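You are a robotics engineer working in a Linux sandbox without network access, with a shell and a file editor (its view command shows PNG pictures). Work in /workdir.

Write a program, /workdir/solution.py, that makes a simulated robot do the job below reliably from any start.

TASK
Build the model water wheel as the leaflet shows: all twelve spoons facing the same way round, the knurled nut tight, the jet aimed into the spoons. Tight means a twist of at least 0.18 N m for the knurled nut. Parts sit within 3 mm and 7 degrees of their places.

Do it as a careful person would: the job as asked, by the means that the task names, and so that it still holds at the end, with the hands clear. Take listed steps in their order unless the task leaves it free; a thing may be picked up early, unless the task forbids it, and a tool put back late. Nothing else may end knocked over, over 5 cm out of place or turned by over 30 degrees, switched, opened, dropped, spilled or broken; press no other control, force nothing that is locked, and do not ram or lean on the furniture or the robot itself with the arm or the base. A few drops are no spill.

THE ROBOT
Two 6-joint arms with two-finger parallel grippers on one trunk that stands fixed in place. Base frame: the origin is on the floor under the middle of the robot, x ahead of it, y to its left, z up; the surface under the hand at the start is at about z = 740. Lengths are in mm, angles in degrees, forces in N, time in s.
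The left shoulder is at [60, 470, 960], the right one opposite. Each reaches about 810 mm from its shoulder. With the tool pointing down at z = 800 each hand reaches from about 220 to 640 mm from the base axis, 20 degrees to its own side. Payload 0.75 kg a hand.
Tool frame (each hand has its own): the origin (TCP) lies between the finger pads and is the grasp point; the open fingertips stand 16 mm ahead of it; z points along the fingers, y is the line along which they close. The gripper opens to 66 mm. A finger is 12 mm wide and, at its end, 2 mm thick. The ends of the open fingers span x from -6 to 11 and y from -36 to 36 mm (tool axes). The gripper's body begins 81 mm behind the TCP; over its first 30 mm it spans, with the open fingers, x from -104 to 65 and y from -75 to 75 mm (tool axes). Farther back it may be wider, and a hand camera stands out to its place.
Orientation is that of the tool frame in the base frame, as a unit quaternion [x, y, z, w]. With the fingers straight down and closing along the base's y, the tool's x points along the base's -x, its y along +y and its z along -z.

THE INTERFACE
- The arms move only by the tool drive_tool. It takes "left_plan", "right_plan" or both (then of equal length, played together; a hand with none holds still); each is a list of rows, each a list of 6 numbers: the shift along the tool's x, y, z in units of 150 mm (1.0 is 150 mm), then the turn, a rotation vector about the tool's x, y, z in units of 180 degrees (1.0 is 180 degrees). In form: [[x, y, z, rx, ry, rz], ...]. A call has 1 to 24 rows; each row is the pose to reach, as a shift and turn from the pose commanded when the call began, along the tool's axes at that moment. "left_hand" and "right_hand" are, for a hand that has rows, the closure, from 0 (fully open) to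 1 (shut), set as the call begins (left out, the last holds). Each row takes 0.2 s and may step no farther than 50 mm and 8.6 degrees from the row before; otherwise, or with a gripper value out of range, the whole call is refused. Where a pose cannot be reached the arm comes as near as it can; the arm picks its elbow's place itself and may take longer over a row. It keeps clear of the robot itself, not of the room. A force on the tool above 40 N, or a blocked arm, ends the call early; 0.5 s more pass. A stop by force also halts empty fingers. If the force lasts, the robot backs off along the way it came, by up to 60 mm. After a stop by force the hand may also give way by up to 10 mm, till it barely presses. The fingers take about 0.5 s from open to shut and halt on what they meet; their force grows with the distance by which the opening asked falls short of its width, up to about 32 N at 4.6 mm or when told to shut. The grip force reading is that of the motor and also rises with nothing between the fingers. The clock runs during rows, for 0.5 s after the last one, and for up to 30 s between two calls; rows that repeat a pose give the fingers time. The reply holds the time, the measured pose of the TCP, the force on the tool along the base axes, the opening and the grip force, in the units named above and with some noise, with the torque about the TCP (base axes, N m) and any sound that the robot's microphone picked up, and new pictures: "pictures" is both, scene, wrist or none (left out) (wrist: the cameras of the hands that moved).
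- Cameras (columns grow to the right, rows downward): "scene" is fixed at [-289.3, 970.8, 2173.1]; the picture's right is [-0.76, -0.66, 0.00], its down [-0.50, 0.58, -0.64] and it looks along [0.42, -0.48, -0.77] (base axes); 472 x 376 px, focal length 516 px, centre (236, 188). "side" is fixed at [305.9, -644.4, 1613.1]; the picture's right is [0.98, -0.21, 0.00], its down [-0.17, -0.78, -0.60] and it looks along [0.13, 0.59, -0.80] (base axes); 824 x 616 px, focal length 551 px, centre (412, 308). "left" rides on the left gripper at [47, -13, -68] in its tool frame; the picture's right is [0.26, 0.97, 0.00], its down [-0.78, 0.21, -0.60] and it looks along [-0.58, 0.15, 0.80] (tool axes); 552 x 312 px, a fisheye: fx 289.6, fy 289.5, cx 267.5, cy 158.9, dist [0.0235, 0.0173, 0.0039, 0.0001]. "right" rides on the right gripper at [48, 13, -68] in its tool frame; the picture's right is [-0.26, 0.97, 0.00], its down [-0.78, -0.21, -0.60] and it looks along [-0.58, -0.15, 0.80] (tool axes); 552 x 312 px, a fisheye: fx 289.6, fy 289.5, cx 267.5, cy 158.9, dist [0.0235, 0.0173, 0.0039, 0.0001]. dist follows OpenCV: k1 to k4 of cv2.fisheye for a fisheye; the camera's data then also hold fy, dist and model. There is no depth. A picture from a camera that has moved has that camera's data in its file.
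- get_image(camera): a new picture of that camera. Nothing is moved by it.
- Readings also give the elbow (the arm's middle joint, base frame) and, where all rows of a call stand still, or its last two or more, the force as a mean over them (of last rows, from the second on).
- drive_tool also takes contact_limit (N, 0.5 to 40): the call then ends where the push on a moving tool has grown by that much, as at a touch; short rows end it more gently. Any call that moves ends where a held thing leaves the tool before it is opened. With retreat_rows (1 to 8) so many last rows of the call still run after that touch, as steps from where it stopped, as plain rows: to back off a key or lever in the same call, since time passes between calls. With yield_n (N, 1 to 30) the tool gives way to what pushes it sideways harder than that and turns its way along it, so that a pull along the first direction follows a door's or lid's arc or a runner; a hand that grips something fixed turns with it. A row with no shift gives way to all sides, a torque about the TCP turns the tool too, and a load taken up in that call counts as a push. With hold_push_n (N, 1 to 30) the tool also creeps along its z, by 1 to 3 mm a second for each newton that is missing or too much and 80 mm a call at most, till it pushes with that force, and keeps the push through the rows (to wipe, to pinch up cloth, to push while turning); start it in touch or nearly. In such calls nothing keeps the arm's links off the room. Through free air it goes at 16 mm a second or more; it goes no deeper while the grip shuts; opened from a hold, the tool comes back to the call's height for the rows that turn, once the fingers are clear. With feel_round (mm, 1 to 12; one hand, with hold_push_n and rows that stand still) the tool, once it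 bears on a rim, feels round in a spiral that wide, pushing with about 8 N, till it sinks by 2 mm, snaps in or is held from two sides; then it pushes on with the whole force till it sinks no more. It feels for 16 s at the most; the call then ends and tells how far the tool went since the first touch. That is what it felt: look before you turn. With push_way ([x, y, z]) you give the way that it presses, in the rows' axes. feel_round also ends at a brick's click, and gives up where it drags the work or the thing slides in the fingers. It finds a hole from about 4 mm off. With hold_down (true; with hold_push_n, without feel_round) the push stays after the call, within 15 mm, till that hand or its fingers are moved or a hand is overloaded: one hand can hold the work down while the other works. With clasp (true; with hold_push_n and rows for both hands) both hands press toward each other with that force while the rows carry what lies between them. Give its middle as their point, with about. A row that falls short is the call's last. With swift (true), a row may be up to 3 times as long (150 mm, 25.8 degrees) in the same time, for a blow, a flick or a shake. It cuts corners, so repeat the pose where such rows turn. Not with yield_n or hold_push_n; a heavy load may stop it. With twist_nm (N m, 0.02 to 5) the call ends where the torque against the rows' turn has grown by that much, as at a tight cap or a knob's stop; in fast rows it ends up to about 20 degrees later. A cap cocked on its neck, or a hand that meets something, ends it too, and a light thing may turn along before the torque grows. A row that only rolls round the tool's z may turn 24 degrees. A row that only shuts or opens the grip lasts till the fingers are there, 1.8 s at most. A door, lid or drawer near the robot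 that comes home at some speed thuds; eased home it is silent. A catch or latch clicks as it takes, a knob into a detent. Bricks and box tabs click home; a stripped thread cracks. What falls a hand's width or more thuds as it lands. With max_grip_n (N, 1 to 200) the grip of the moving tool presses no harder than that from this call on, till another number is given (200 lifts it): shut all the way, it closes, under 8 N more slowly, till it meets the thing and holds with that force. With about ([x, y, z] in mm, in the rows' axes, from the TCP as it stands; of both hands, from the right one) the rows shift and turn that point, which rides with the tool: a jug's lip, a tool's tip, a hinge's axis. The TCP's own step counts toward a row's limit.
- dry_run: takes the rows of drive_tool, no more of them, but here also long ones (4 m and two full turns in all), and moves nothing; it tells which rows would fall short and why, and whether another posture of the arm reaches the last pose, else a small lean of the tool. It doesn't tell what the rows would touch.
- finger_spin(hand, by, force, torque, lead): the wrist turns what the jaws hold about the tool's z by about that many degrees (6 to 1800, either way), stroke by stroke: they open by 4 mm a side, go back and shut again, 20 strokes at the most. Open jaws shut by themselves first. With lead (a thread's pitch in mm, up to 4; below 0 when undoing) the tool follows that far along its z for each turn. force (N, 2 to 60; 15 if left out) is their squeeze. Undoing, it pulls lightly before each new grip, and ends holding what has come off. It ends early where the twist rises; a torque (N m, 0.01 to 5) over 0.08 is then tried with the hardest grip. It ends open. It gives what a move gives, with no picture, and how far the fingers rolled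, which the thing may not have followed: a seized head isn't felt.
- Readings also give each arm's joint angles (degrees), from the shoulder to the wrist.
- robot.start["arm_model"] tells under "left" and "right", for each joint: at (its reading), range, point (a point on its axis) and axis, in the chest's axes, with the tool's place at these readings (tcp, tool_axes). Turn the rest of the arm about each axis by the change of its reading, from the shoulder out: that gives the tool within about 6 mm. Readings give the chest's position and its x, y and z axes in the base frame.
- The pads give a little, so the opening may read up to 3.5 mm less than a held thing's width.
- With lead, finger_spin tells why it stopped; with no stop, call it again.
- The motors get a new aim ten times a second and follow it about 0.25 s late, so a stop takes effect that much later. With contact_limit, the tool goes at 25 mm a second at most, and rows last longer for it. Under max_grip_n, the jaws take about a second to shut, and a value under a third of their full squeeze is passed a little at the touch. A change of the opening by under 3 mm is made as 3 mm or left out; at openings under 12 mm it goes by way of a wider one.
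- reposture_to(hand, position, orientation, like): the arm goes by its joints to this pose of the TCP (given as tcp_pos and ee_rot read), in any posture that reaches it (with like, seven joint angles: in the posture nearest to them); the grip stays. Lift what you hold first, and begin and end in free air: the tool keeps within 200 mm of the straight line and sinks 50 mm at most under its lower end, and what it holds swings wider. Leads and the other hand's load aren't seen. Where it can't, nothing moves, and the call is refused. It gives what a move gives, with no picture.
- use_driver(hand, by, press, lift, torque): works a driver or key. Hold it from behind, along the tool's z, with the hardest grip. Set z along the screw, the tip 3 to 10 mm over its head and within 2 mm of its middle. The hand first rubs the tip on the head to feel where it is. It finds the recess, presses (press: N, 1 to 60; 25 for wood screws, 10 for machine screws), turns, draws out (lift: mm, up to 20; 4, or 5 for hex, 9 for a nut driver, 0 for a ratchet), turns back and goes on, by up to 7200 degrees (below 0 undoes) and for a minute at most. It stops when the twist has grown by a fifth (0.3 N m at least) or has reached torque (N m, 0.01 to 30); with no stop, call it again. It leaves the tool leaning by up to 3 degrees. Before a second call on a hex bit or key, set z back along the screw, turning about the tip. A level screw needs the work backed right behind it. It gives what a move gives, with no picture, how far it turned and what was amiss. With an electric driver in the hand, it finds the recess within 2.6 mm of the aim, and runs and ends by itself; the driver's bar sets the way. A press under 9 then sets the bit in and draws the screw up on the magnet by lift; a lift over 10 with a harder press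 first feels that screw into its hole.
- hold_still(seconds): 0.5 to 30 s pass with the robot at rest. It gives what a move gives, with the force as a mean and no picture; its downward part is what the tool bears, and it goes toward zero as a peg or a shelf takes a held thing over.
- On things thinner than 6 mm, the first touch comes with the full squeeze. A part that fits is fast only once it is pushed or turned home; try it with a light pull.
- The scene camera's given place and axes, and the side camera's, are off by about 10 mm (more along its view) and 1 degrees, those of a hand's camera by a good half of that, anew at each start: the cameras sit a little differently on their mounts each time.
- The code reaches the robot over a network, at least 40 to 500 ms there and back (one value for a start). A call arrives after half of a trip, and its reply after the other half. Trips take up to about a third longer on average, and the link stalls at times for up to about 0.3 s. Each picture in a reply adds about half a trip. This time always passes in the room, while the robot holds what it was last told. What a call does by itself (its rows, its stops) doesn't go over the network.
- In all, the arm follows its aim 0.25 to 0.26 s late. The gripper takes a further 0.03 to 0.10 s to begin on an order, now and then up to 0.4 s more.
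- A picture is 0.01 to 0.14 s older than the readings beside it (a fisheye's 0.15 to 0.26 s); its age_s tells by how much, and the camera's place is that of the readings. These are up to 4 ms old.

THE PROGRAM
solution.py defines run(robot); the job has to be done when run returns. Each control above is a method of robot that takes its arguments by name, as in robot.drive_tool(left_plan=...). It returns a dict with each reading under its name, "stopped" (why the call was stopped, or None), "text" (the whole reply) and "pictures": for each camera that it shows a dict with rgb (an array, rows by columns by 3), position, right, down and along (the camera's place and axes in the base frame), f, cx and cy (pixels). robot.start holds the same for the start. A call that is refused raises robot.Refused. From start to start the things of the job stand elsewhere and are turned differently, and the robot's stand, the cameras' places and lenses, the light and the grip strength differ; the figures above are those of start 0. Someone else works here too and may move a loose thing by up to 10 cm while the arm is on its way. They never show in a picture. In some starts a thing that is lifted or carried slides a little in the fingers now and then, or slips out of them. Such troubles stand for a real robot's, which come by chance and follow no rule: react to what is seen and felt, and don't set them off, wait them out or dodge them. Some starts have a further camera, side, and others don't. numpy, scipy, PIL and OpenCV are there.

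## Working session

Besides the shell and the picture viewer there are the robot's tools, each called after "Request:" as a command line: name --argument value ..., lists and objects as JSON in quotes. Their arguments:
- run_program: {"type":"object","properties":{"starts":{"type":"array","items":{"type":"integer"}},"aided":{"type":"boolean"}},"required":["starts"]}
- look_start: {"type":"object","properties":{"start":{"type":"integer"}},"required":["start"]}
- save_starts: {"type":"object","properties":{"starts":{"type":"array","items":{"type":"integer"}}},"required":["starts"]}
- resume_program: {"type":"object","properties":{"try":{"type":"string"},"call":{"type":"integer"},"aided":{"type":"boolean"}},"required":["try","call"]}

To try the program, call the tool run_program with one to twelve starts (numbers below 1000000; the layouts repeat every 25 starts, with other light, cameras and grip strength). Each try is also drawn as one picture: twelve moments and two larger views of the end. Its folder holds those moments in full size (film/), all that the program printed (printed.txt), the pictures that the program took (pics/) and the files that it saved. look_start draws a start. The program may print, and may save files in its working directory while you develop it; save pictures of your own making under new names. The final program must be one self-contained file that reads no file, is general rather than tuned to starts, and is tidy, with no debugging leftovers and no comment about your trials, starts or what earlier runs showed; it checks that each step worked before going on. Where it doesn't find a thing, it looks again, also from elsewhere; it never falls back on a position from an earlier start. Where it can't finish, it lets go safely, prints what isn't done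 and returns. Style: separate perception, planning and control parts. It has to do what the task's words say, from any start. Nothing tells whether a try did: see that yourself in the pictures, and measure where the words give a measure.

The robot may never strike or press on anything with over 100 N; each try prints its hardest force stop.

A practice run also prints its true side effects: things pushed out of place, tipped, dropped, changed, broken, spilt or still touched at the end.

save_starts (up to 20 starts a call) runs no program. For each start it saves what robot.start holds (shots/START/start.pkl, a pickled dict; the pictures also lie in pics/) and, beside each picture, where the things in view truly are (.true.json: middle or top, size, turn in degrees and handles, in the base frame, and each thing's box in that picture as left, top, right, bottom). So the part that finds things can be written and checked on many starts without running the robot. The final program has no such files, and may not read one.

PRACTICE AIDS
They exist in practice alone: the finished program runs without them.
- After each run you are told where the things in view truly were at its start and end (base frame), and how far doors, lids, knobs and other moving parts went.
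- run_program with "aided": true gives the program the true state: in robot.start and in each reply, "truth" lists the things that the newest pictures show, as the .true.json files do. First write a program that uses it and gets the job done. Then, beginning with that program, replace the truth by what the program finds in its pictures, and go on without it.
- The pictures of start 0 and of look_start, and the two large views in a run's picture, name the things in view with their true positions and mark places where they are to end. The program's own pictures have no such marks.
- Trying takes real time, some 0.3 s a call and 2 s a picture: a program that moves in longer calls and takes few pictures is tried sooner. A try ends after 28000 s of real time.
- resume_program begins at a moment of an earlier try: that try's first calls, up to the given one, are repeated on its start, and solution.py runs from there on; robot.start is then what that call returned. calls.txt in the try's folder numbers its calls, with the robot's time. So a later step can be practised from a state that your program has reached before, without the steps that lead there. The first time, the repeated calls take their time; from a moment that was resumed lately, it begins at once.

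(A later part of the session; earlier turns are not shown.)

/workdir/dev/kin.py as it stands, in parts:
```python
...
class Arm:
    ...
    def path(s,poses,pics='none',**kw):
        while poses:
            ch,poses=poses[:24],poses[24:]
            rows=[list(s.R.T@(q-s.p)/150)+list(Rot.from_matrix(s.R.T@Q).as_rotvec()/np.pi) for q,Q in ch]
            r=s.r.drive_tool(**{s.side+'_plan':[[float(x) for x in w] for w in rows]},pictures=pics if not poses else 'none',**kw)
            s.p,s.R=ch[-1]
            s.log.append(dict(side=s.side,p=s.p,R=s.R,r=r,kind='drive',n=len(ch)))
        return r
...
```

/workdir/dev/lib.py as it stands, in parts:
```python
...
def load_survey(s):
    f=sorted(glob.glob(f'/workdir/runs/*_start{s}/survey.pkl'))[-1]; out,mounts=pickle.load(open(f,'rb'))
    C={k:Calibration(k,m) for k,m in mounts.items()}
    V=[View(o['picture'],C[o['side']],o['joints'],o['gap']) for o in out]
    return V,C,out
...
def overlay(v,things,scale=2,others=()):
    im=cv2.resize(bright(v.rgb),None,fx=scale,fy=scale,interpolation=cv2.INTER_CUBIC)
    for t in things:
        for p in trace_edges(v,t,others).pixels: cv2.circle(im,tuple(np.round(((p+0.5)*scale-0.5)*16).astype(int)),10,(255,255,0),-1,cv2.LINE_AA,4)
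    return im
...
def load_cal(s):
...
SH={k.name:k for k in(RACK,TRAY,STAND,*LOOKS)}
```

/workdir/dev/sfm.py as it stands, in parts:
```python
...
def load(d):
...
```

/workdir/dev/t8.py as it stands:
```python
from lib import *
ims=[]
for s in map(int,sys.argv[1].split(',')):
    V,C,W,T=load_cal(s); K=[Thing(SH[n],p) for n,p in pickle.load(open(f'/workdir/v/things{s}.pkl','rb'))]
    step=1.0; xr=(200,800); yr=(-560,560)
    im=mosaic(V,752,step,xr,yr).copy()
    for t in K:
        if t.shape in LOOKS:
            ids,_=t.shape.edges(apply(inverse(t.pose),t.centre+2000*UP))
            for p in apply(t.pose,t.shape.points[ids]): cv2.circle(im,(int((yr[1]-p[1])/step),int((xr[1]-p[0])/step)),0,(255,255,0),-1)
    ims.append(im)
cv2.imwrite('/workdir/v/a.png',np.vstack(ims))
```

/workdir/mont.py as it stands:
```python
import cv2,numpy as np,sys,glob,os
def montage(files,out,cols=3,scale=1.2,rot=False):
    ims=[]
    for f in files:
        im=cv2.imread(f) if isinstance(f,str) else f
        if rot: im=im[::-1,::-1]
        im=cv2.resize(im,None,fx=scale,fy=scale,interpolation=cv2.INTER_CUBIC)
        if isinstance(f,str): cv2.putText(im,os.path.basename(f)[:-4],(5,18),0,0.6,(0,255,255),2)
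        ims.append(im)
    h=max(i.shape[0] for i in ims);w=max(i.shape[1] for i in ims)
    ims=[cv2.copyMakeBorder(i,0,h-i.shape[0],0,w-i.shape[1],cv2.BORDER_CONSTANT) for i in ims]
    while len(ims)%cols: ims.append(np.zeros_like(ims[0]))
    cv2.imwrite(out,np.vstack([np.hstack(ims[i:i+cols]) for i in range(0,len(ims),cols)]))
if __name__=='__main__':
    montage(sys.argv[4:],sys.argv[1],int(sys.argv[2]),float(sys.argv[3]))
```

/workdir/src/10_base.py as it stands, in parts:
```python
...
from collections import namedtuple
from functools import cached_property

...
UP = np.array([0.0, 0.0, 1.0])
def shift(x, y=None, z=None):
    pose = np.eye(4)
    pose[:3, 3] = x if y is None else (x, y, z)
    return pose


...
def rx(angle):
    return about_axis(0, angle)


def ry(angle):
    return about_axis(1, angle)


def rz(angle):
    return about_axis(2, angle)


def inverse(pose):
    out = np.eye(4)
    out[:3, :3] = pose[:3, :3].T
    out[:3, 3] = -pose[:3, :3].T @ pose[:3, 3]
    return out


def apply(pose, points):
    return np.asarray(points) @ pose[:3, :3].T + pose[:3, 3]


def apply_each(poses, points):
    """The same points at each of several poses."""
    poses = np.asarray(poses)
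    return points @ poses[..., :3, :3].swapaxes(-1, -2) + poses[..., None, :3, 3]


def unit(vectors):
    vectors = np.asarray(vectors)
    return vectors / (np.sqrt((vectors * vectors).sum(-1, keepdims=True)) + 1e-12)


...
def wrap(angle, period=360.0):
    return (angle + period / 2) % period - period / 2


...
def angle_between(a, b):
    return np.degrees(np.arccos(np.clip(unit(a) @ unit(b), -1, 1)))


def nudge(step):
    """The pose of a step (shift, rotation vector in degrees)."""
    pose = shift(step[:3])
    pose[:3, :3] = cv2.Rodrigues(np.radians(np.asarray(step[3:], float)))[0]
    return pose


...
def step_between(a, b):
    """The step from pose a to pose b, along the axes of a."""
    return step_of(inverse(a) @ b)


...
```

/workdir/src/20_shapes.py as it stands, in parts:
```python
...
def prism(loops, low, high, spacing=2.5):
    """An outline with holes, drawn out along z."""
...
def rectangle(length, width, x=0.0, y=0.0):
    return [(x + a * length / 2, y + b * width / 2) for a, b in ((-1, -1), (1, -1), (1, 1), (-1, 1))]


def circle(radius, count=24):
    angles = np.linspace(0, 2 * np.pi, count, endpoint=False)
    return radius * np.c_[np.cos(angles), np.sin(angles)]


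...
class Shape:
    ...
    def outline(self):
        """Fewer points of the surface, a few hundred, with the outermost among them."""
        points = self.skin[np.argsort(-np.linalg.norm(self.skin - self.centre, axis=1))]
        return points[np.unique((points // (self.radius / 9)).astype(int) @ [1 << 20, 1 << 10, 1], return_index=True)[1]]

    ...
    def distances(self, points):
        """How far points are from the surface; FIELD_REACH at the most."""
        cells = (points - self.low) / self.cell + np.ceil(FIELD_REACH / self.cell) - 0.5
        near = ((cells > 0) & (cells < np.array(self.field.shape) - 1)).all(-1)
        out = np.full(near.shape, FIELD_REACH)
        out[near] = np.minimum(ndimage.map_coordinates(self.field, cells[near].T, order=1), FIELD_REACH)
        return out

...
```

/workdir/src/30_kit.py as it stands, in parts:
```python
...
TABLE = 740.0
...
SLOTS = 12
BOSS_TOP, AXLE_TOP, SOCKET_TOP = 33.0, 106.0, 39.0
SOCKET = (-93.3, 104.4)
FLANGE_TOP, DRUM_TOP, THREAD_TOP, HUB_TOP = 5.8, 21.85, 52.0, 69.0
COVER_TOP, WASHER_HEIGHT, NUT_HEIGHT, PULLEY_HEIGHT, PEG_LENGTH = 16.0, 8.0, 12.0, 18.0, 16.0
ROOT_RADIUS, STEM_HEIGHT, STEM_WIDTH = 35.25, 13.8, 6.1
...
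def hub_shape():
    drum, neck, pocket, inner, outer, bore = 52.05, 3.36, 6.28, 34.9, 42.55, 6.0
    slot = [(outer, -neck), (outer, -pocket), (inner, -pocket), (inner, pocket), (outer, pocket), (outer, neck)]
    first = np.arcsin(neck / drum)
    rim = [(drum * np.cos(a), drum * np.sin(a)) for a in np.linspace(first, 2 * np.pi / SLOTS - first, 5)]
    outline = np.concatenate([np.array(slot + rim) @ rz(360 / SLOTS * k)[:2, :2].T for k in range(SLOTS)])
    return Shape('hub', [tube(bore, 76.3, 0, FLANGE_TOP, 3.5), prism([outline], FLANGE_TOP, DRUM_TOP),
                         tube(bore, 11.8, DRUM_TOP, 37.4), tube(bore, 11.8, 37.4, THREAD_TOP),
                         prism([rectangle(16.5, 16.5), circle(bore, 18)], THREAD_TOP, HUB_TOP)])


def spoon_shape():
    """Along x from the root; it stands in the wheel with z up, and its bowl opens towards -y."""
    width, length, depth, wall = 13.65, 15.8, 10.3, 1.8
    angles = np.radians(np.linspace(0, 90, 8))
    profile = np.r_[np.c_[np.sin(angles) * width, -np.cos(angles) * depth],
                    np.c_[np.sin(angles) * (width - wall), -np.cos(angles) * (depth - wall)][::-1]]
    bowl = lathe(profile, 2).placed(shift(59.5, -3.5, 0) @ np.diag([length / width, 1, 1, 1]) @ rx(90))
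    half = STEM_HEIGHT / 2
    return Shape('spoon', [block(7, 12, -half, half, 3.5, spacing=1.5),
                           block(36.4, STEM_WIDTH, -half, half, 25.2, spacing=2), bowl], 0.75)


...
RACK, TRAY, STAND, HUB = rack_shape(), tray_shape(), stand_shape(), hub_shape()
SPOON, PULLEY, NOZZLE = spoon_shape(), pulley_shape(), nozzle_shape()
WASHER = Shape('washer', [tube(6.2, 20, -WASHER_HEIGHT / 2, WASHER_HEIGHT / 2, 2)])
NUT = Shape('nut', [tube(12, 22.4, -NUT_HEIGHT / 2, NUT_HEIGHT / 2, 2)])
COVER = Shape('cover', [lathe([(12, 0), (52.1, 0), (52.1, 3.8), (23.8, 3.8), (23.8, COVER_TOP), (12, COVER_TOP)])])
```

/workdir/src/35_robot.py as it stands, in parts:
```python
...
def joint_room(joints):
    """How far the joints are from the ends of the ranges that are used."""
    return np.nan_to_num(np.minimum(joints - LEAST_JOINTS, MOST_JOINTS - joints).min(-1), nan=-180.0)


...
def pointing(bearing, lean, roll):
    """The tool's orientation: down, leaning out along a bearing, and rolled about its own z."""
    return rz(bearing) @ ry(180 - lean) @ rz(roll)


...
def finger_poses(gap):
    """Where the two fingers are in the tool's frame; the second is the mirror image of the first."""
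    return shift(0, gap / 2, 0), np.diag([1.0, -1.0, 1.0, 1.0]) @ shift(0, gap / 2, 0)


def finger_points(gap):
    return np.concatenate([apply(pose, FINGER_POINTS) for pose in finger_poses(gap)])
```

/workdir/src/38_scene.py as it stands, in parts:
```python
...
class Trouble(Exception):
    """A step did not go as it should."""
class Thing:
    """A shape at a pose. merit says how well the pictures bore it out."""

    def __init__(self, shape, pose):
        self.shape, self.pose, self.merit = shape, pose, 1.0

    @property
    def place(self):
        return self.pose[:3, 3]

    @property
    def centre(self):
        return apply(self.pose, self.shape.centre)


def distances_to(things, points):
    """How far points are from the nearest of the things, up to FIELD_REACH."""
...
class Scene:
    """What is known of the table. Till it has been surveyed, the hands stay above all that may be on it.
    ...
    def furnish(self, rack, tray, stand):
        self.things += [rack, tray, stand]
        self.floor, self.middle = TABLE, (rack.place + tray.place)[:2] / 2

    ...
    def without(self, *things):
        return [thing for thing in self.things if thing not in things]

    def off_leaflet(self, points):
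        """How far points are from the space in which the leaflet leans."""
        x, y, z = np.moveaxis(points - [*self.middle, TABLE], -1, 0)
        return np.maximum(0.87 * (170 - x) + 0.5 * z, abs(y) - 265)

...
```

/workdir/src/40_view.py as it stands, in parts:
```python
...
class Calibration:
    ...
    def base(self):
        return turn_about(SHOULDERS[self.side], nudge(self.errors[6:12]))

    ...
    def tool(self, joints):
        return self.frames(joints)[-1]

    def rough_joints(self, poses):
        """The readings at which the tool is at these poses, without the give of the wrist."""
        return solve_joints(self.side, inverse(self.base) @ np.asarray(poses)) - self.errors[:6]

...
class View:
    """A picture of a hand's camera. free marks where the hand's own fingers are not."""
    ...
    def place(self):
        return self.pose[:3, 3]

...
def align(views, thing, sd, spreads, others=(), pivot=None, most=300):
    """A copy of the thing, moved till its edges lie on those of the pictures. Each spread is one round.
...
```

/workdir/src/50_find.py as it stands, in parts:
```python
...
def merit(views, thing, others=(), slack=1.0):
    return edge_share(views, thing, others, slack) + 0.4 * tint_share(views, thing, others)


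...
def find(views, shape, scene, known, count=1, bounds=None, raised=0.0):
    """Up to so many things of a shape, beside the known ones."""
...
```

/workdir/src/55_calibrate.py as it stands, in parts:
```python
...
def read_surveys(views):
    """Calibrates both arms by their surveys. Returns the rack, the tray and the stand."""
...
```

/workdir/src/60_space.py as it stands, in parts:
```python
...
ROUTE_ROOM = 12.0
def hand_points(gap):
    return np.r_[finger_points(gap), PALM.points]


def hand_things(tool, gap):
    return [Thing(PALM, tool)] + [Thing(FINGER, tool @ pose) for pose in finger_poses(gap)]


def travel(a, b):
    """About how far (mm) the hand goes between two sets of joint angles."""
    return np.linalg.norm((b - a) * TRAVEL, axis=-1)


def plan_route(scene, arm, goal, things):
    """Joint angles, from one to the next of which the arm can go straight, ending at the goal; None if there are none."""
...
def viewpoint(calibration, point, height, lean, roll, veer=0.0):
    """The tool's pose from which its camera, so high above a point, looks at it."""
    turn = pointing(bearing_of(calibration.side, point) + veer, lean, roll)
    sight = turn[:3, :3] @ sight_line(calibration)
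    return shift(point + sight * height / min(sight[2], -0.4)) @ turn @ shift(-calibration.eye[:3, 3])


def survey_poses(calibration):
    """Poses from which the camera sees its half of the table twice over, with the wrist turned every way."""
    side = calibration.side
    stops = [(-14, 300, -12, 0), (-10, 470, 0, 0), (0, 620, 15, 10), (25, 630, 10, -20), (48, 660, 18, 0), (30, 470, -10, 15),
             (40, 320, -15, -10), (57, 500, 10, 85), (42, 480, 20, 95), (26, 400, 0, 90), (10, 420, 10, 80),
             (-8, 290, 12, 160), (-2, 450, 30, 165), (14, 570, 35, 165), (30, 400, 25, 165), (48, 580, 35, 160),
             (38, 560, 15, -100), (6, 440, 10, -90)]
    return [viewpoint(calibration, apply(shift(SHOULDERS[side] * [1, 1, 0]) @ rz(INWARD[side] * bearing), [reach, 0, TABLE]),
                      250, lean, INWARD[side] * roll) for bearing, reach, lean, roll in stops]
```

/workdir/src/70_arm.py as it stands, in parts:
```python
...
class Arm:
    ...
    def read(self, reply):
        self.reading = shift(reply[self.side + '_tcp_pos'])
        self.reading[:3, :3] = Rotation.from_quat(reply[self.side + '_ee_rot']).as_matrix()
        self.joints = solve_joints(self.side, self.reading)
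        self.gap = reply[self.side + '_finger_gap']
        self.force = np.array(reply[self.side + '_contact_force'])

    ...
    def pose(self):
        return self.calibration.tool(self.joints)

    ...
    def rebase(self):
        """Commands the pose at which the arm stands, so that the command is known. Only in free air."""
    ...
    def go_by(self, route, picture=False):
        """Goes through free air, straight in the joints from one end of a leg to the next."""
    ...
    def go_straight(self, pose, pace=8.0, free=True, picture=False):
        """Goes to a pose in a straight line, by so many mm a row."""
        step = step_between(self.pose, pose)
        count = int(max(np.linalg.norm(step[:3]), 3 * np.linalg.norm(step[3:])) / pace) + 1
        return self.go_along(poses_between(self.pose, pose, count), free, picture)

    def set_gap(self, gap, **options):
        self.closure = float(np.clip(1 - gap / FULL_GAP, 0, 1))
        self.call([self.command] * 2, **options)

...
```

View /workdir/v/a.png

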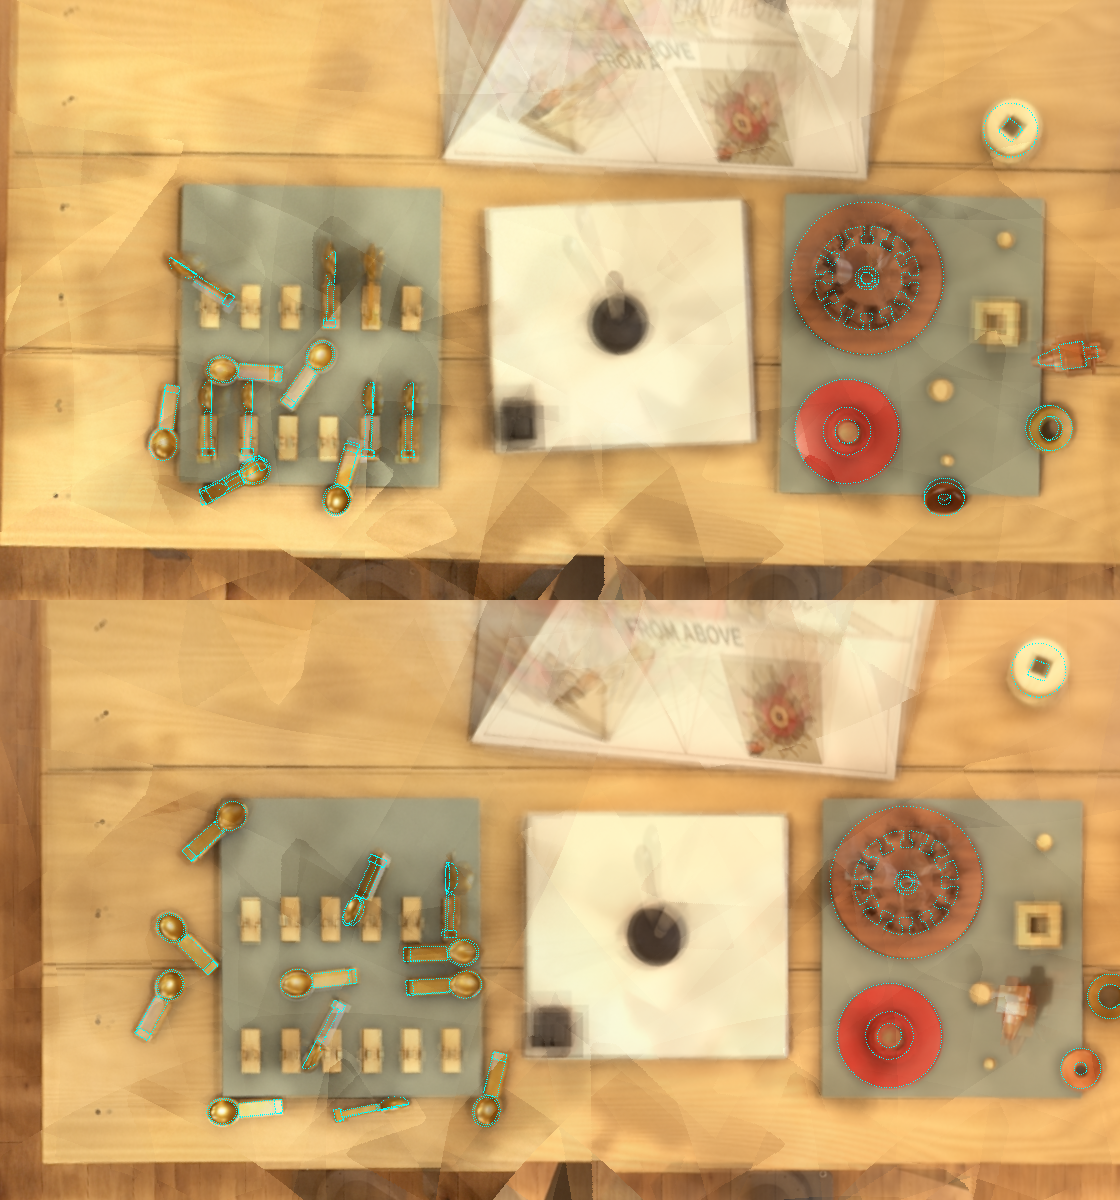

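```bash
cd /workdir
python3 - <<'EOF'
import re
s=open('/workdir/src/30_kit.py').read()
s=s.replace("prism([rectangle(16.5, 16.5), circle(bore, 18)], THREAD_TOP, HUB_TOP)])","prism([rectangle(16.5, 16.5), circle(bore, 18)], THREAD_TOP, HUB_TOP)], mass=0.17)")
s=s.replace("bowl], 0.75)","bowl], 0.75, 0.045)")
open('/workdir/src/30_kit.py','w').write(s)
EOF
cat > src/62_grips.py <<'EOF'
# ----------------------------------------------------------------------------------------------------------------
# Planning: grips and seats
# ----------------------------------------------------------------------------------------------------------------

PINCH = np.array([3.6, 0.0, 15.15])

# pose is that of the tool in the part's frame; gap is how far the fingers open to come and to go.
Grip = namedtuple('Grip', 'pose width gap cost')

# A part goes down into its seat from so high (entry) above one of the poses, which are in the frame of the base.
Seat = namedtuple('Seat', 'base poses entry')


def pinches(frame, width, leans, depths, cost=0.0):
    """Grips that close along the frame's y, with the fingertips so deep beyond its origin."""
    gap = float(np.clip(width + 9, 14, FULL_GAP))
    return [Grip(frame @ ry(lean) @ rz(roll) @ shift(UP * depth - PINCH), width, gap,
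                 cost + (wrap(lean, 180) / 60) ** 2 + 0.2 * (max(depths) - depth))
            for lean, roll, depth in itertools.product(leans, (0, 180), depths)]


def round_pinches(height, width, leans, depths, step=20, cost=0.0):
    return [grip for yaw in range(0, 360, step)
            for grip in pinches(shift(0, 0, height) @ rz(yaw) @ rx(180), width, leans, depths, cost)]


def spoon_grips():
    grips, leans = [], range(-45, 46, 15)
    for x in (4, 9, 14, 20, 26, 32, 37):
        cost = ((x - 26) / 35) ** 2
        for turn in (90, 270):
            grips += pinches(shift(x, 0, 0) @ rx(turn), STEM_HEIGHT, leans, (2.5, 0.5), cost)
        for turn in (0, 180):
            grips += pinches(shift(x, 0, 0) @ rx(turn), 12 if x == 4 else STEM_WIDTH, leans, (2.5, -2.0), cost)
    return grips


def nozzle_grips():
    all_round = range(0, 360, 20)
    return (pinches(shift(0, 0, 16) @ rx(180), 25, all_round, (5.0,))
            + pinches(shift(0, 0, 6.4) @ rx(90), 44.8, all_round, (3.0,), 0.5)
            + [grip for yaw in (0, 90) for grip in pinches(shift(0, 0, -10) @ rz(yaw), 18.1, range(-100, 101, 20), (2.0,), 0.5)])


def approach_points(gap):
    """Points of the hand, and of the way of its fingertips as it comes."""
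    tips = FINGER_RINGS[0] - UP * np.arange(5, 36, 5)[:, None, None]
    return np.concatenate([hand_points(gap)] + [apply(pose, tips[:, :4].reshape(-1, 3)) for pose in finger_poses(gap)])


@cache
def grips_of(shape):
    """The grips of a shape in which the hand meets it with the fingertips alone."""
    upright, any_way = range(0, 61, 15), range(0, 181, 15)
    grips = {WASHER: lambda: round_pinches(0, 40, any_way, (2.0, 0.0)),
             NUT: lambda: round_pinches(0, 44.8, any_way, (3.0, 0.5)),
             PULLEY: lambda: round_pinches(0, 54, any_way, (5.0,)),
             COVER: lambda: round_pinches(10, 47.6, upright, (2.5, 0.0)),
             HUB: lambda: round_pinches(60, 16.5, upright, (4.0,), 90) + round_pinches(44, 23.6, upright, (3.0,), cost=1.0),
             SPOON: spoon_grips, NOZZLE: nozzle_grips}[shape]()
    return [grip for grip in grips if shape.distances(apply(grip.pose, approach_points(grip.gap))).min() > 2
            and shape.distances(apply(grip.pose, finger_points(grip.width))).min() > -0.7]


def seat_of(shape):
    def level(height, step, flips=(0, 180)):
        return np.array([shift(0, 0, height) @ rz(yaw) @ rx(flip) for yaw in range(0, 360, step) for flip in flips])

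    slots = [rz(360 / SLOTS * k) @ shift(ROOT_RADIUS, 0, FLANGE_TOP + STEM_HEIGHT / 2) for k in range(SLOTS)]
    return {WASHER: Seat(STAND, level(BOSS_TOP + WASHER_HEIGHT / 2, 15), AXLE_TOP - BOSS_TOP),
            HUB: Seat(STAND, level(BOSS_TOP + WASHER_HEIGHT, 15, [0]), AXLE_TOP - BOSS_TOP - WASHER_HEIGHT),
            SPOON: Seat(HUB, np.array(slots), DRUM_TOP - FLANGE_TOP),
            COVER: Seat(HUB, level(DRUM_TOP, 15, [0]), HUB_TOP - DRUM_TOP),
            NUT: Seat(HUB, level(THREAD_TOP + NUT_HEIGHT / 2, 15), HUB_TOP - THREAD_TOP),
            PULLEY: Seat(HUB, level(THREAD_TOP + PULLEY_HEIGHT / 2, 90), HUB_TOP - THREAD_TOP),
            NOZZLE: Seat(STAND, np.array([shift(*SOCKET, SOCKET_TOP) @ rz(-90)]), PEG_LENGTH)}[shape]


def shows_root(grip):
    """Whether a grip of a spoon leaves the root free, and in the camera's sight."""
    tip, along = apply(grip.pose, PINCH), grip.pose[:3, 2]
    return 22 < tip[0] < 31 and -5 < tip[2] < 1 and -0.7 < along[0] < -0.1 and along[2] < -0.7 and grip.pose[0, 0] < 0
EOF
cat > src/64_plan.py <<'EOF'
# ----------------------------------------------------------------------------------------------------------------
# Planning: which hand takes a part how, and passes it on where
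# ----------------------------------------------------------------------------------------------------------------

OTHER = {LEFT: RIGHT, RIGHT: LEFT}
STAND_OFF, LIFT, HOVER = 30.0, 30.0, 14.0
PASS_COST, SHORTLIST = 4.0, 30

# A hand and its grip; meeting is the pose at which it gets the part from the other hand.
Hold = namedtuple('Hold', 'side grip meeting')


def reach_costs(calibration, *poses):
    """The cost of postures; each of the sets of poses has to be within reach."""
    joints = [calibration.rough_joints(some) for some in poses]
    room = np.min([joint_room(some) for some in joints], 0)
    costs = 3 * np.exp(-np.maximum(room, 0) / 7) + (np.nan_to_num(joints[0][..., 3]) / 90) ** 2
    return np.where(room > 2, costs, np.inf)


def squeeze_costs(room, least=1.8):
    return np.where(room > least, 4 * np.exp((least - np.maximum(room, least)) / 1.5), np.inf)


@cache
def swept_points(width, gap):
    return np.r_[approach_points(gap), finger_points(width)].astype(np.float32)


def grip_points(grips):
    """For each grip, the points (in the part's frame) that the hand takes up as it comes and shuts."""
    return np.array([apply(grip.pose, swept_points(grip.width, grip.gap)) for grip in grips], np.float32)


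def shortlist(costs, count=SHORTLIST):
    return [k for k in np.argsort(costs)[:count] if np.isfinite(costs[k])]


def pair_costs(grip, others):
    """How hard it is for two hands to have a part at once, the one by this grip and the other by each of those."""
    costs = np.full(len(others), np.inf)
    apart = [k for k, other in enumerate(others) if angle_between(grip.pose[:3, 2], other.pose[:3, 2]) > 55]
    if apart:
        hand = hand_things(grip.pose, grip.gap) + hand_things(grip.pose, grip.width)[1:]
        costs[apart] = squeeze_costs(distances_to(hand, grip_points([others[k] for k in apart])).min(1), 2.0)
    return costs


class Planner:
    """Finds the ways by which parts get from where they are into their seats."""

    def __init__(self, scene, calibrations):
        self.scene, self.calibrations = scene, calibrations

    def room_costs(self, poses, grips, things):
        """For the hand with each grip on the part at each pose. It may come close to what is under it."""
        if not len(grips):
            return np.zeros(0)
        points = grip_points(grips) @ poses[..., :3, :3].swapaxes(-1, -2) + poses[..., None, :3, 3]
        return squeeze_costs(self.scene.room(points + 1.3 * UP, things).min(1))

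    def pick_costs(self, side, part, grips):
        tools = part.pose @ np.array([grip.pose for grip in grips])
        costs = reach_costs(self.calibrations[side], tools, tools @ shift(0, 0, -STAND_OFF), shift(0, 0, LIFT) @ tools)
        costs += [grip.cost for grip in grips] + 2 * (1 + tools[:, 2, 2])
        some = np.flatnonzero(np.isfinite(costs) & (tools[:, 2, 2] < -0.4))
        costs[tools[:, 2, 2] >= -0.4] = np.inf
        costs[some] += self.room_costs(part.pose, [grips[k] for k in some], self.scene.without(part))
        return costs

    def seat_costs(self, side, shape, grips, goals, others):
        """For each grip: the cost of seating the part with it, and the best of the goals for that."""
        tools = goals[:, None] @ np.array([grip.pose for grip in grips])
        costs = reach_costs(self.calibrations[side], tools, shift(0, 0, seat_of(shape).entry + HOVER) @ tools,
                            tools @ shift(0, 0, -STAND_OFF))
        costs[tools[..., 2, 2] > -0.45] = np.inf
        if shape is SPOON:
            costs[:, [not shows_root(grip) for grip in grips]] = np.inf
        costs += np.maximum(0, 12 - self.scene.off_leaflet(apply_each(tools, PALM.outline[::6])).min(-1))
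        best, costs = costs.argmin(0), costs.min(0)
        some = np.flatnonzero(np.isfinite(costs))
        costs[some] += self.room_costs(goals[best[some]], [grips[k] for k in some], others)
        return costs, best

    @cached_property
    def meetings(self):
        """Poses of the point between two hands that may pass a part: beside the stand, and not high over the table."""
        turns = np.tile(np.eye(4), (1500, 1, 1))
        turns[:, :3, :3] = Rotation.random(len(turns), np.random.default_rng(0)).as_matrix()
        return turns

    def meeting(self, shape, grips, things):
        """The best pose of a part at which the hands can have it by these grips (given by side), and its cost."""
        stand = self.scene.all(STAND)[0]
        middle = np.mean([apply(grip.pose, PINCH) for grip in grips.values()], 0)
        found = []
        for extra, x, y, z in ((0, -90, 170, 90), (0.3, -90, 170, 130), (0.6, -130, 110, 130), (1, -120, -150, 130), (1.5, -130, 0, 170)):
            poses = shift(max(stand.place[0] + x, 330), stand.place[1] + y, TABLE + z) @ self.meetings @ shift(-middle)
            costs = extra + sum(reach_costs(self.calibrations[side], poses @ grip.pose, poses @ grip.pose @ shift(0, 0, -2 * STAND_OFF))
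                                for side, grip in grips.items())
            points = np.concatenate([apply(grip.pose, hand_points(grip.gap)) for grip in grips.values()] + [shape.outline])
            some = shortlist(costs, 12)
            if some:
                room = self.scene.room(apply_each(poses[some], points), things).min(1)
                found += [(costs[k], poses[k]) for k in np.array(some)[room > ROUTE_ROOM]]
        return min(found, key=lambda item: item[0], default=(np.inf, None))

    def ways(self, part, goals, firsts):
        """Lists of holds that end at one of the goals, with their costs; more passes only while they may be cheaper.

        firsts has, by side, the grips with which a way may begin and their costs. The meetings are still open.
        """
        grips, others = grips_of(part.shape), self.scene.without(part)
        fronts = {side: [(costs[k], [Hold(side, some[k], None)]) for k in shortlist(costs, 10 * SHORTLIST)]
                  for side, (some, costs) in firsts.items()}
        own = np.array([grip.cost for grip in grips])
        lasts, found = {}, []
        for passes in range(3):
            for side, front in fronts.items():
                if front:
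                    costs, _ = self.seat_costs(side, part.shape, [way[-1].grip for _, way in front], goals, others)
                    found += [(front[k][0] + costs[k], front[k][1]) for k in shortlist(costs, len(costs))]
        return found
EOF
sed -i 's/from functools import cached_property/from functools import cache, cached_property/' src/10_base.py
```

```text
(no output)
```

```bash
cd /workdir; python3 - <<'EOF'
s=open('/workdir/src/64_plan.py').read()
i=s.index('    @cached_property\n    def meetings')
s=s[:i]+'''    def meeting(self, shape, grips, things):
        """The cost of the best pose of a part at which the hands can have it by these grips (by side), and the pose."""
        stand = self.scene.all(STAND)[0]
        middle = np.mean([apply(grip.pose, PINCH) for grip in grips.values()], 0)
        points = np.concatenate([apply(grip.pose, hand_points(grip.gap)) for grip in grips.values()] + [shape.outline])
        best = (np.inf, None)
        for extra, x, y, height in MEETING_PLACES:
            if extra < best[0] - 1:
                poses = shift(max(stand.place[0] + x, 340), stand.place[1] + y, TABLE + height) @ ALL_TURNS @ shift(-middle)
                costs = extra + sum(reach_costs(self.calibrations[side], poses @ grip.pose, poses @ backed(grip.pose, 2))
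                                    for side, grip in grips.items())
                some = np.array(shortlist(costs, 16), int)
                for k in some[self.scene.room(apply_each(poses[some], points), things).min(1) > ROUTE_ROOM][:1]:
                    best = min(best, (costs[k], poses[k]), key=lambda item: item[0])
        return best

    def seated(self, ways, shape, goals, things):
        """Those of some ways of one hold that can end in the seat, with that added to their costs."""
        found = []
        for side in OTHER:
            own = [way for way in ways if way.holds[0].side == side]
            if own:
                costs, _ = self.seat_costs(side, shape, [way.holds[0].grip for way in own], goals, things)
                found += [Way(way.cost + cost, way.holds) for way, cost in zip(own, costs) if np.isfinite(cost)]
        return cheapest(found)

    def met(self, way, shape, things):
        """The way with a place for each of its passes."""
        cost, holds = way.cost, way.holds[:1]
        for giver, taker in zip(way.holds, way.holds[1:]):
            extra, pose = self.meeting(shape, {giver.side: giver.grip, taker.side: taker.grip}, things)
            cost, holds = cost + 0.5 * extra, holds + (taker._replace(meeting=pose),)
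        return Way(cost, holds)

    def way(self, part, goals, firsts):
        """The best way from one of the first holds to one of the goals, with up to two passes; None if there is none."""
        shape, things = part.shape, self.scene.without(part)
        found = self.seated(firsts, shape, goals, things)[:1]
        spare, tails = [Way(grip.cost, (Hold(side, grip, None),)) for side in OTHER for grip in grips_of(shape)], None
        for passes in (1, 2):
            if not firsts or found and found[0].cost < min(way.cost for way in firsts) + passes * (PASS_COST + 2):
                break
            tails = self.seated(spare, shape, goals, things) if tails is None else joined(spare, tails)
            met = (self.met(way, shape, things) for way in joined(firsts, tails)[:SHORTLIST])
            found = cheapest(found + list(itertools.islice((way for way in met if np.isfinite(way.cost)), 3)))
        return found[0] if found else None

    def way_from_table(self, part, goals):
        grips = grips_of(part.shape)
        return self.way(part, goals, [Way(cost, (Hold(side, grip, None),)) for side in OTHER
                                      for grip, cost in zip(grips, self.pick_costs(side, part, grips)) if np.isfinite(cost)])
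'''
s=s.replace('''PASS_COST, SHORTLIST = 4.0, 30
''','''PASS_COST, SHORTLIST = 4.0, 24

# Where hands may meet: the cost, x and y from the axle, and the height over the table.
MEETING_PLACES = ((0, -90, 170, 90), (0.3, -90, 170, 130), (0.6, -130, 110, 130), (1, -120, -150, 130), (1.5, -130, 0, 170))
ALL_TURNS = np.array([nudge(np.r_[0, 0, 0, turn])
                      for turn in Rotation.random(1500, np.random.default_rng(0)).as_rotvec(degrees=True)])
''')
s=s.replace('''Hold = namedtuple('Hold', 'side grip meeting')
''','''Hold = namedtuple('Hold', 'side grip meeting')
Way = namedtuple('Way', 'cost holds')


def backed(tool, times=1):
    return tool @ shift(0, 0, -times * STAND_OFF)
''')
s=s.replace("tools @ shift(0, 0, -STAND_OFF)","backed(tools)")
s=s.replace('''def pair_costs(grip, others):''','''def cheapest(ways):
    return sorted(ways, key=lambda way: way.cost)


def pair_costs(grip, others):''')
s=s.replace('''class Planner:''','''def joined(heads, tails):
    """For each way of one hold, the best of the tails to which it can pass the part."""
    found = []
    for side in OTHER:
        own = [way for way in heads if way.holds[0].side == side]
        fitting = [way for way in tails if way.holds[0].side != side][:SHORTLIST]
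        if own and fitting:
            costs = np.array([tail.cost + pair_costs(tail.holds[0].grip, [way.holds[0].grip for way in own]) for tail in fitting])
            found += [Way(way.cost + PASS_COST + costs[best, k], way.holds + fitting[best].holds)
                      for k, (way, best) in enumerate(zip(own, costs.argmin(0))) if np.isfinite(costs[best, k])]
    return cheapest(found)


class Planner:''')
open('/workdir/src/64_plan.py','w').write(s)
EOF
cat > dev/t9.py <<'EOF'
from lib import *
def gdesc(shape,g):
    tip=apply(g.pose,PINCH); z=g.pose[:3,2]
    if shape is SPOON:
        face=abs(g.pose[1,1])>.7
        return f"{'F' if face else 'E'}{'-+'[int(z[2 if face else 1]>0)]}x{tip[0]:.0f}l{np.degrees(np.arcsin(z[0])):.0f}c{'rb'[int(g.pose[0,0]>0)]}"
    return f"w{g.width:.0f}l{angle_between(z,-UP):.0f}"
def wdesc(shape,w): return 'NONE' if w is None else f'{w.cost:.1f} '+' > '.join(h.side[0].upper()+':'+gdesc(shape,h.grip) for h in w.holds)
if __name__=='__main__':
  for sh in LOOKS:
    t=time.time(); print(sh.name,len(grips_of(sh)),f'{time.time()-t:.1f}s',end='; ')
  print(len(swept_points(6,14)),len(PALM.points),len(PALM.outline),sum(map(shows_root,grips_of(SPOON))))
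  for s in map(int,sys.argv[1:]):
    V,C,W,T=load_cal(s); K=[Thing(SH[n],p) for n,p in pickle.load(open(f'/workdir/v/things{s}.pkl','rb'))]
    sc=Scene(); sc.furnish(*K[:3]); sc.things+=K[3:]; P=Planner(sc,C); stand=K[2]; print('start',s,stand.place)
    for sh in (WASHER,HUB,SPOON,COVER,NUT,PULLEY,NOZZLE):
        for part in sc.all(sh):
            seat=seat_of(sh); goals=sc.all(seat.base)[0].pose@seat.poses; t=time.time()
            w=P.way_from_table(part,goals)
            print(f'  {sh.name} {part.centre.round()} {time.time()-t:.1f}s',wdesc(sh,w))
            if sh is SPOON: sc.things.remove(part)
            else: part.pose=goals[0]
EOF
export OMP_NUM_THREADS=1 OPENBLAS_NUM_THREADS=1; cd dev; python3 t9.py 0 7
```

```text
hub 206 0.7s; cover 216 0.2s; washer 936 0.2s; nozzle 112 0.1s; pulley 468 0.1s; spoon 675 0.2s; nut 936 0.2s; 928 232 567 3
start 0 [515.08  11.26 740.  ]
  washer [ 409. -336.  754.] 1.6s 8.6 R:w40l30
  hub [ 567. -223.  784.] 0.0s 2.5 R:w24l30
  spoon [471. 162. 744.] 0.0s NONE
  spoon [549. 332. 764.] 0.0s 4.2 L:F-x25l-15cr
  spoon [548. 373. 764.] 0.0s 4.1 L:F-x25l-15cr
  spoon [578. 446. 753.] 0.3s 7.4 L:E+x14l0cb > R:F-x31l-30cr
  spoon [311. 450. 746.] 0.3s 8.0 L:E+x14l15cb > R:F-x31l-30cr
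  spoon [496. 425. 757.] 0.2s 7.2 L:E-x3l-15cb > R:F-x31l-30cr
  spoon [382. 481. 746.] 0.2s 8.6 L:E+x9l-15cb > R:F-x31l-30cr
  spoon [358. 389. 752.] 1.0s 16.0 L:E+x32l15cb > R:E-x4l0cb > L:F-x25l-15cr
  spoon [637. 450. 754.] 0.2s 7.5 L:E+x14l0cb > R:F-x31l-30cr
  spoon [468. 334. 755.] 0.2s 7.8 L:E+x9l0cb > R:F-x31l-30cr
  spoon [323. 285. 748.] 0.2s 10.6 L:E-x20l15cb > R:F-x31l-30cr
  spoon [548. 252. 762.] 1.1s 15.3 L:F-x37l0cr > R:F+x4l0cb > L:F-x25l-15cr
  cover [ 413. -206.  746.] 0.0s NONE
  nut [ 406. -441.  746.] 0.1s 2.1 R:w45l30
  pulley [ 659. -356.  757.] 0.0s 2.8 R:w54l30
  nozzle [ 576. -380.  770.] 0.3s 14.6 R:w25l40 > L:w18l180 > R:w25l40
start 7 [473.37 -58.75 740.  ]
  washer [ 303. -384.  754.] 0.1s 5.4 R:w40l15
  hub [ 522. -307.  785.] 0.0s 1.6 R:w24l15
  spoon [380. 151. 764.] 0.0s 2.9 L:F-x31l-30cr
  spoon [320. 324. 754.] 1.0s 14.5 L:E+x32l-15cr > R:F+x4l0cb > L:F-x25l-15cr
  spoon [382. 352. 764.] 0.0s 2.8 L:F-x31l-30cr
  spoon [381. 191. 764.] 0.0s 2.9 L:F-x31l-30cr
  spoon [319. 329. 741.] 0.0s NONE
  spoon [519. 360. 765.] 0.0s 2.1 L:F-x25l-15cr
  spoon [321. 217. 754.] 0.1s 10.2 L:E+x9l15cb > R:F-x25l-15cr
  spoon [382. 312. 763.] 0.0s 2.8 L:F-x31l-30cr
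  spoon [429. 315. 755.] 0.2s 7.5 L:E+x4l0cb > R:F-x25l-15cr
  spoon [377. 393. 748.] 0.0s NONE
  spoon [426. 252. 754.] 0.1s 8.1 L:E+x4l0cr > R:F-x25l-15cr
  spoon [511. 229. 762.] 1.2s 15.8 L:F-x37l0cb > R:F+x4l0cb > L:F-x25l-15cr
  cover [ 369. -287.  758.] 0.1s 0.5 R:w48l15
  nut [ 372. -489.  754.] 0.1s 0.6 R:w45l15
  pulley [ 670. -451.  750.] 0.0s 2.2 R:w54l15
  nozzle [ 444. -508.  765.] 0.0s 0.7 R:w25l20
```

```bash
cd /workdir; cat > src/75_crew.py <<'EOF'
# ----------------------------------------------------------------------------------------------------------------
# Control: what the two arms do with parts
# ----------------------------------------------------------------------------------------------------------------

LOOSE_SD = np.array([3, 3, 3, 6, 6, 6])
SEATED_SD = np.array([3, 3, 1, 0.5, 0.5, 3])
HELD_SD = np.array([3, 0.3, 3, 3, 6, 1.5])


def in_tool(view):
    """The view as it lies in the frame of its own tool."""
    moved = copy.copy(view)
    moved.pose = view.calibration.eye
    return moved


class Crew:
    """Both arms, and what they know of the scene."""

    def __init__(self, robot):
        self.arms = {side: Arm(robot, side) for side in OTHER}
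        self.scene = Scene()
        self.planner = Planner(self.scene, {side: arm.calibration for side, arm in self.arms.items()})

    def other(self, arm):
        return self.arms[OTHER[arm.side]]

    def obstacles(self, arm):
        return self.scene.things + self.other(arm).things()

    def move(self, arm, pose, picture=False):
        """Goes to a pose through free air."""
        if not arm.sure:
            arm.rebase()
        goal = arm.calibration.joints(pose)
        route = plan_route(self.scene, arm, goal, self.obstacles(arm)) if joint_room(goal) > -1 else None
        if route is None:
            raise Trouble(f'the {arm.side} arm finds no free way')
        return arm.go_by(route, picture)

    def park(self, arm):
        pose = shift(330, -450 * INWARD[arm.side], 980) @ pointing(0, 0, 0)
        if np.linalg.norm((arm.pose - pose)[:3, 3]) > 30:
            self.move(arm, pose)

    def survey(self, arm):
        views = [self.move(arm, pose, picture=True) for pose in survey_poses(arm.calibration)]
        self.park(arm)
        return views

    def inspect(self, arm, point, count, height=150):
        """Views of a point from different sides."""
        views = []
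        for pose in viewpoints(self.scene, arm, point, height, count, self.obstacles(arm)):
            views.append(self.move(arm, pose, picture=True))
        return views

    def refine(self, thing, views, sd, spreads=(4, 2.4, 1.5, 1.2)):
        """Moves a thing of the scene to where the views have it."""
        self.scene.move(thing, align(views, thing, sd, spreads, self.scene.things).pose)
        thing.merit = merit(views, thing, self.scene.things)

    def check_load(self, arm, views, spreads=(5, 3, 2, 1.5)):
        views = [in_tool(view) for view in views]
        pivot = shift(PINCH - 2 * UP)
        arm.load = align(views, arm.load, HELD_SD, spreads, pivot=pivot)
        arm.load.merit = merit(views, arm.load, slack=1.5)

    def reach(self, arm, goal):
        """Brings the open fingers from their stand-off to a pose."""
        arm.go_straight(backed(goal, 0.3))
        arm.go_straight(goal, pace=3)
        for _ in range(2):
            if np.linalg.norm(step_between(arm.pose, goal)[:3]) > 0.9:
                arm.go_straight(goal, free=False)

    def grasp(self, arm, shape, grip):
        arm.set_gap(0)
        arm.load = Thing(shape, inverse(grip.pose))

    def take(self, arm, part, grip, views):
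        arm.set_gap(grip.gap)
        views = views + [self.move(arm, backed(part.pose @ grip.pose), picture=True)]
        self.refine(part, views, LOOSE_SD, (2.4, 1.5, 1.2))
        self.reach(arm, part.pose @ grip.pose)
        self.grasp(arm, part.shape, grip)
        self.scene.things.remove(part)
        self.check_load(arm, [arm.go_straight(shift(0, 0, LIFT) @ arm.pose, pace=5, picture=True)])

    def release(self, arm, gap):
        arm.set_gap(gap)
        arm.load = None
        return arm.go_straight(backed(arm.pose), pace=5, picture=True)

    def pass_over(self, giver, grip, hold):
        taker = self.other(giver)
        taker.set_gap(hold.grip.gap)
        self.check_load(giver, [self.move(giver, hold.meeting @ inverse(giver.load.pose), picture=True)])
        part = Thing(giver.load.shape, giver.pose @ giver.load.pose)
        view = self.move(taker, backed(part.pose @ hold.grip.pose), picture=True)
        part = align([view], part, np.array([1, 1, 1, 1.5, 1.5, 1.5]), (4, 2.4, 1.5), hand_things(giver.pose, giver.gap))
        self.reach(taker, part.pose @ hold.grip.pose)
        self.grasp(taker, part.shape, hold.grip)
        self.release(giver, grip.gap)
EOF
python3 - <<'EOF'
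s=open('/workdir/src/60_space.py').read()
s=s.replace('''def survey_poses(''','''def viewpoints(scene, arm, point, height, count, things):
    """Free poses, one after the other, from which the camera sees a point from different sides."""
    calibration = arm.calibration
    poses = np.array([viewpoint(calibration, point, height, lean, roll, veer) for lean, roll, veer in itertools.product(
        (-15, 0, 15, 30, 45), (-165, -120, -80, -40, 0, 40, 80, 120, 165), (-40, 0, 40))])
    joints = calibration.rough_joints(poses)
    sights = unit((poses @ calibration.eye)[:, :3, 3] - point)
    costs = np.where((joint_room(joints) > 5) & (sights[:, 2] > 0.65), 3 * (1 - sights[:, 2]), np.inf)
    found, before = [], arm.joints
    while len(found) < count and np.isfinite(costs).any():
        best = np.argmin(costs + np.nan_to_num(travel(before, joints)) / 500)
        costs[best] = np.inf
        if scene.room(apply(poses[best], arm.points()), things).min() > ROUTE_ROOM:
            found.append(poses[best])
            before = joints[best]
            costs += 2 * np.exp(-np.square(sights - sights[best]).sum(1) / 0.25)
    return found


def survey_poses(''')
open('/workdir/src/60_space.py','w').write(s)
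s=open('/workdir/src/38_scene.py').read()
s=s.replace('''    """A shape at a pose. merit says how well the pictures bore it out."""

    def __init__(self, shape, pose):
        self.shape, self.pose, self.merit = shape, pose, 1.0
''','''    """A shape at a pose. merit says how well the pictures bore it out; base is the thing on which it is seated."""

    def __init__(self, shape, pose, base=None):
        self.shape, self.pose, self.base, self.merit = shape, pose, base, 1.0
''')
s=s.replace('''    def off_leaflet(''','''    def move(self, thing, pose):
        """Moves a thing, and all that is seated on it."""
        for other in self.things:
            if other.base is thing:
                self.move(other, pose @ inverse(thing.pose) @ other.pose)
        thing.pose = pose

    def off_leaflet(''')
open('/workdir/src/38_scene.py','w').write(s)
EOF
cat > dev/harness.py <<'EOF'
"""dev harness: counts calls, pickles checkpoints, overlays."""
from lib import *
import lib, copyreg, traceback
def _shape(name,k): return [v for v in vars(lib).values() if isinstance(v,Shape) and v.name==name][k]
def _red(sh):
    same=[v for v in vars(lib).values() if isinstance(v,Shape) and v.name==sh.name]; return _shape,(sh.name,[id(v) for v in same].index(id(sh)))
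copyreg.pickle(Shape,_red)
View.__getstate__=lambda s:{**s.__dict__,'tensors':{}}
View.__copy__=lambda s:(lambda v:(v.__dict__.update(s.__dict__),v)[1])(View.__new__(View))
class Spy:
    def __init__(s,r,n=0): s.r=r; s.start=r.start; s.n=n; s.last=r.start; s.seen=None
    def __getstate__(s): return {'n':s.n}
    def __setstate__(s,d): s.__dict__.update(d)
    def __getattr__(s,name):
        if name.startswith('__') or name=='r': raise AttributeError(name)
        def f(**k):
            rep=getattr(s.r,name)(**k); s.n+=1; s.last=rep; s.seen=rep.get('truth') or s.seen; return rep
        return f
def save(obj,spy,name):
    pickle.dump((obj,spy),open(f'ck_{name}.pkl','wb')); print(f'[ck {name} call {spy.n}]',flush=True)
def load(path,robot=None):
    obj,spy=pickle.load(open(path if path.startswith('/') else glob.glob('/workdir/runs/'+path)[0],'rb'))
    if robot is not None: spy.r=robot; spy.start=spy.last=robot.start; spy.seen=None
    return obj,spy
_k=[0]
def snap(view,things,name,others=(),scale=2):
    _k[0]+=1; cv2.imwrite(f'o{_k[0]:02d}_{name}.jpg',overlay(view,things,scale,others))
def side_snap(spy,name,cam='side'):
    try: rep=spy.get_image(camera=cam)
    except Exception as e: return
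    _k[0]+=1; cv2.imwrite(f'o{_k[0]:02d}_{name}.jpg',rep['pictures'][cam]['rgb'][...,2::-1])
def begin(robot):
    spy=Spy(robot); crew=Crew(spy)
    for a in crew.arms.values(): a.rebase()
    crew.park(crew.arms[LEFT]); views=crew.survey(crew.arms[RIGHT])+crew.survey(crew.arms[LEFT])
    crew.scene.furnish(*read_surveys(views))
    for shape in LOOKS: crew.scene.things+=find(views,shape,crew.scene,crew.scene.things,12 if shape is SPOON else 1)
    print([(t.shape.name,round(t.merit,2)) for t in crew.scene.things[3:]])
    crew.views=views
    return crew,spy
EOF
cat > dev/e1.py <<'EOF'
from harness import *
def run(robot):
    crew,spy=begin(robot); save(crew,spy,'survey')
EOF
cat > solution.py <<'EOF'
import sys; sys.path[:0]=['/workdir/dev']
from e1 import run
EOF
```

```text
(no output)
```

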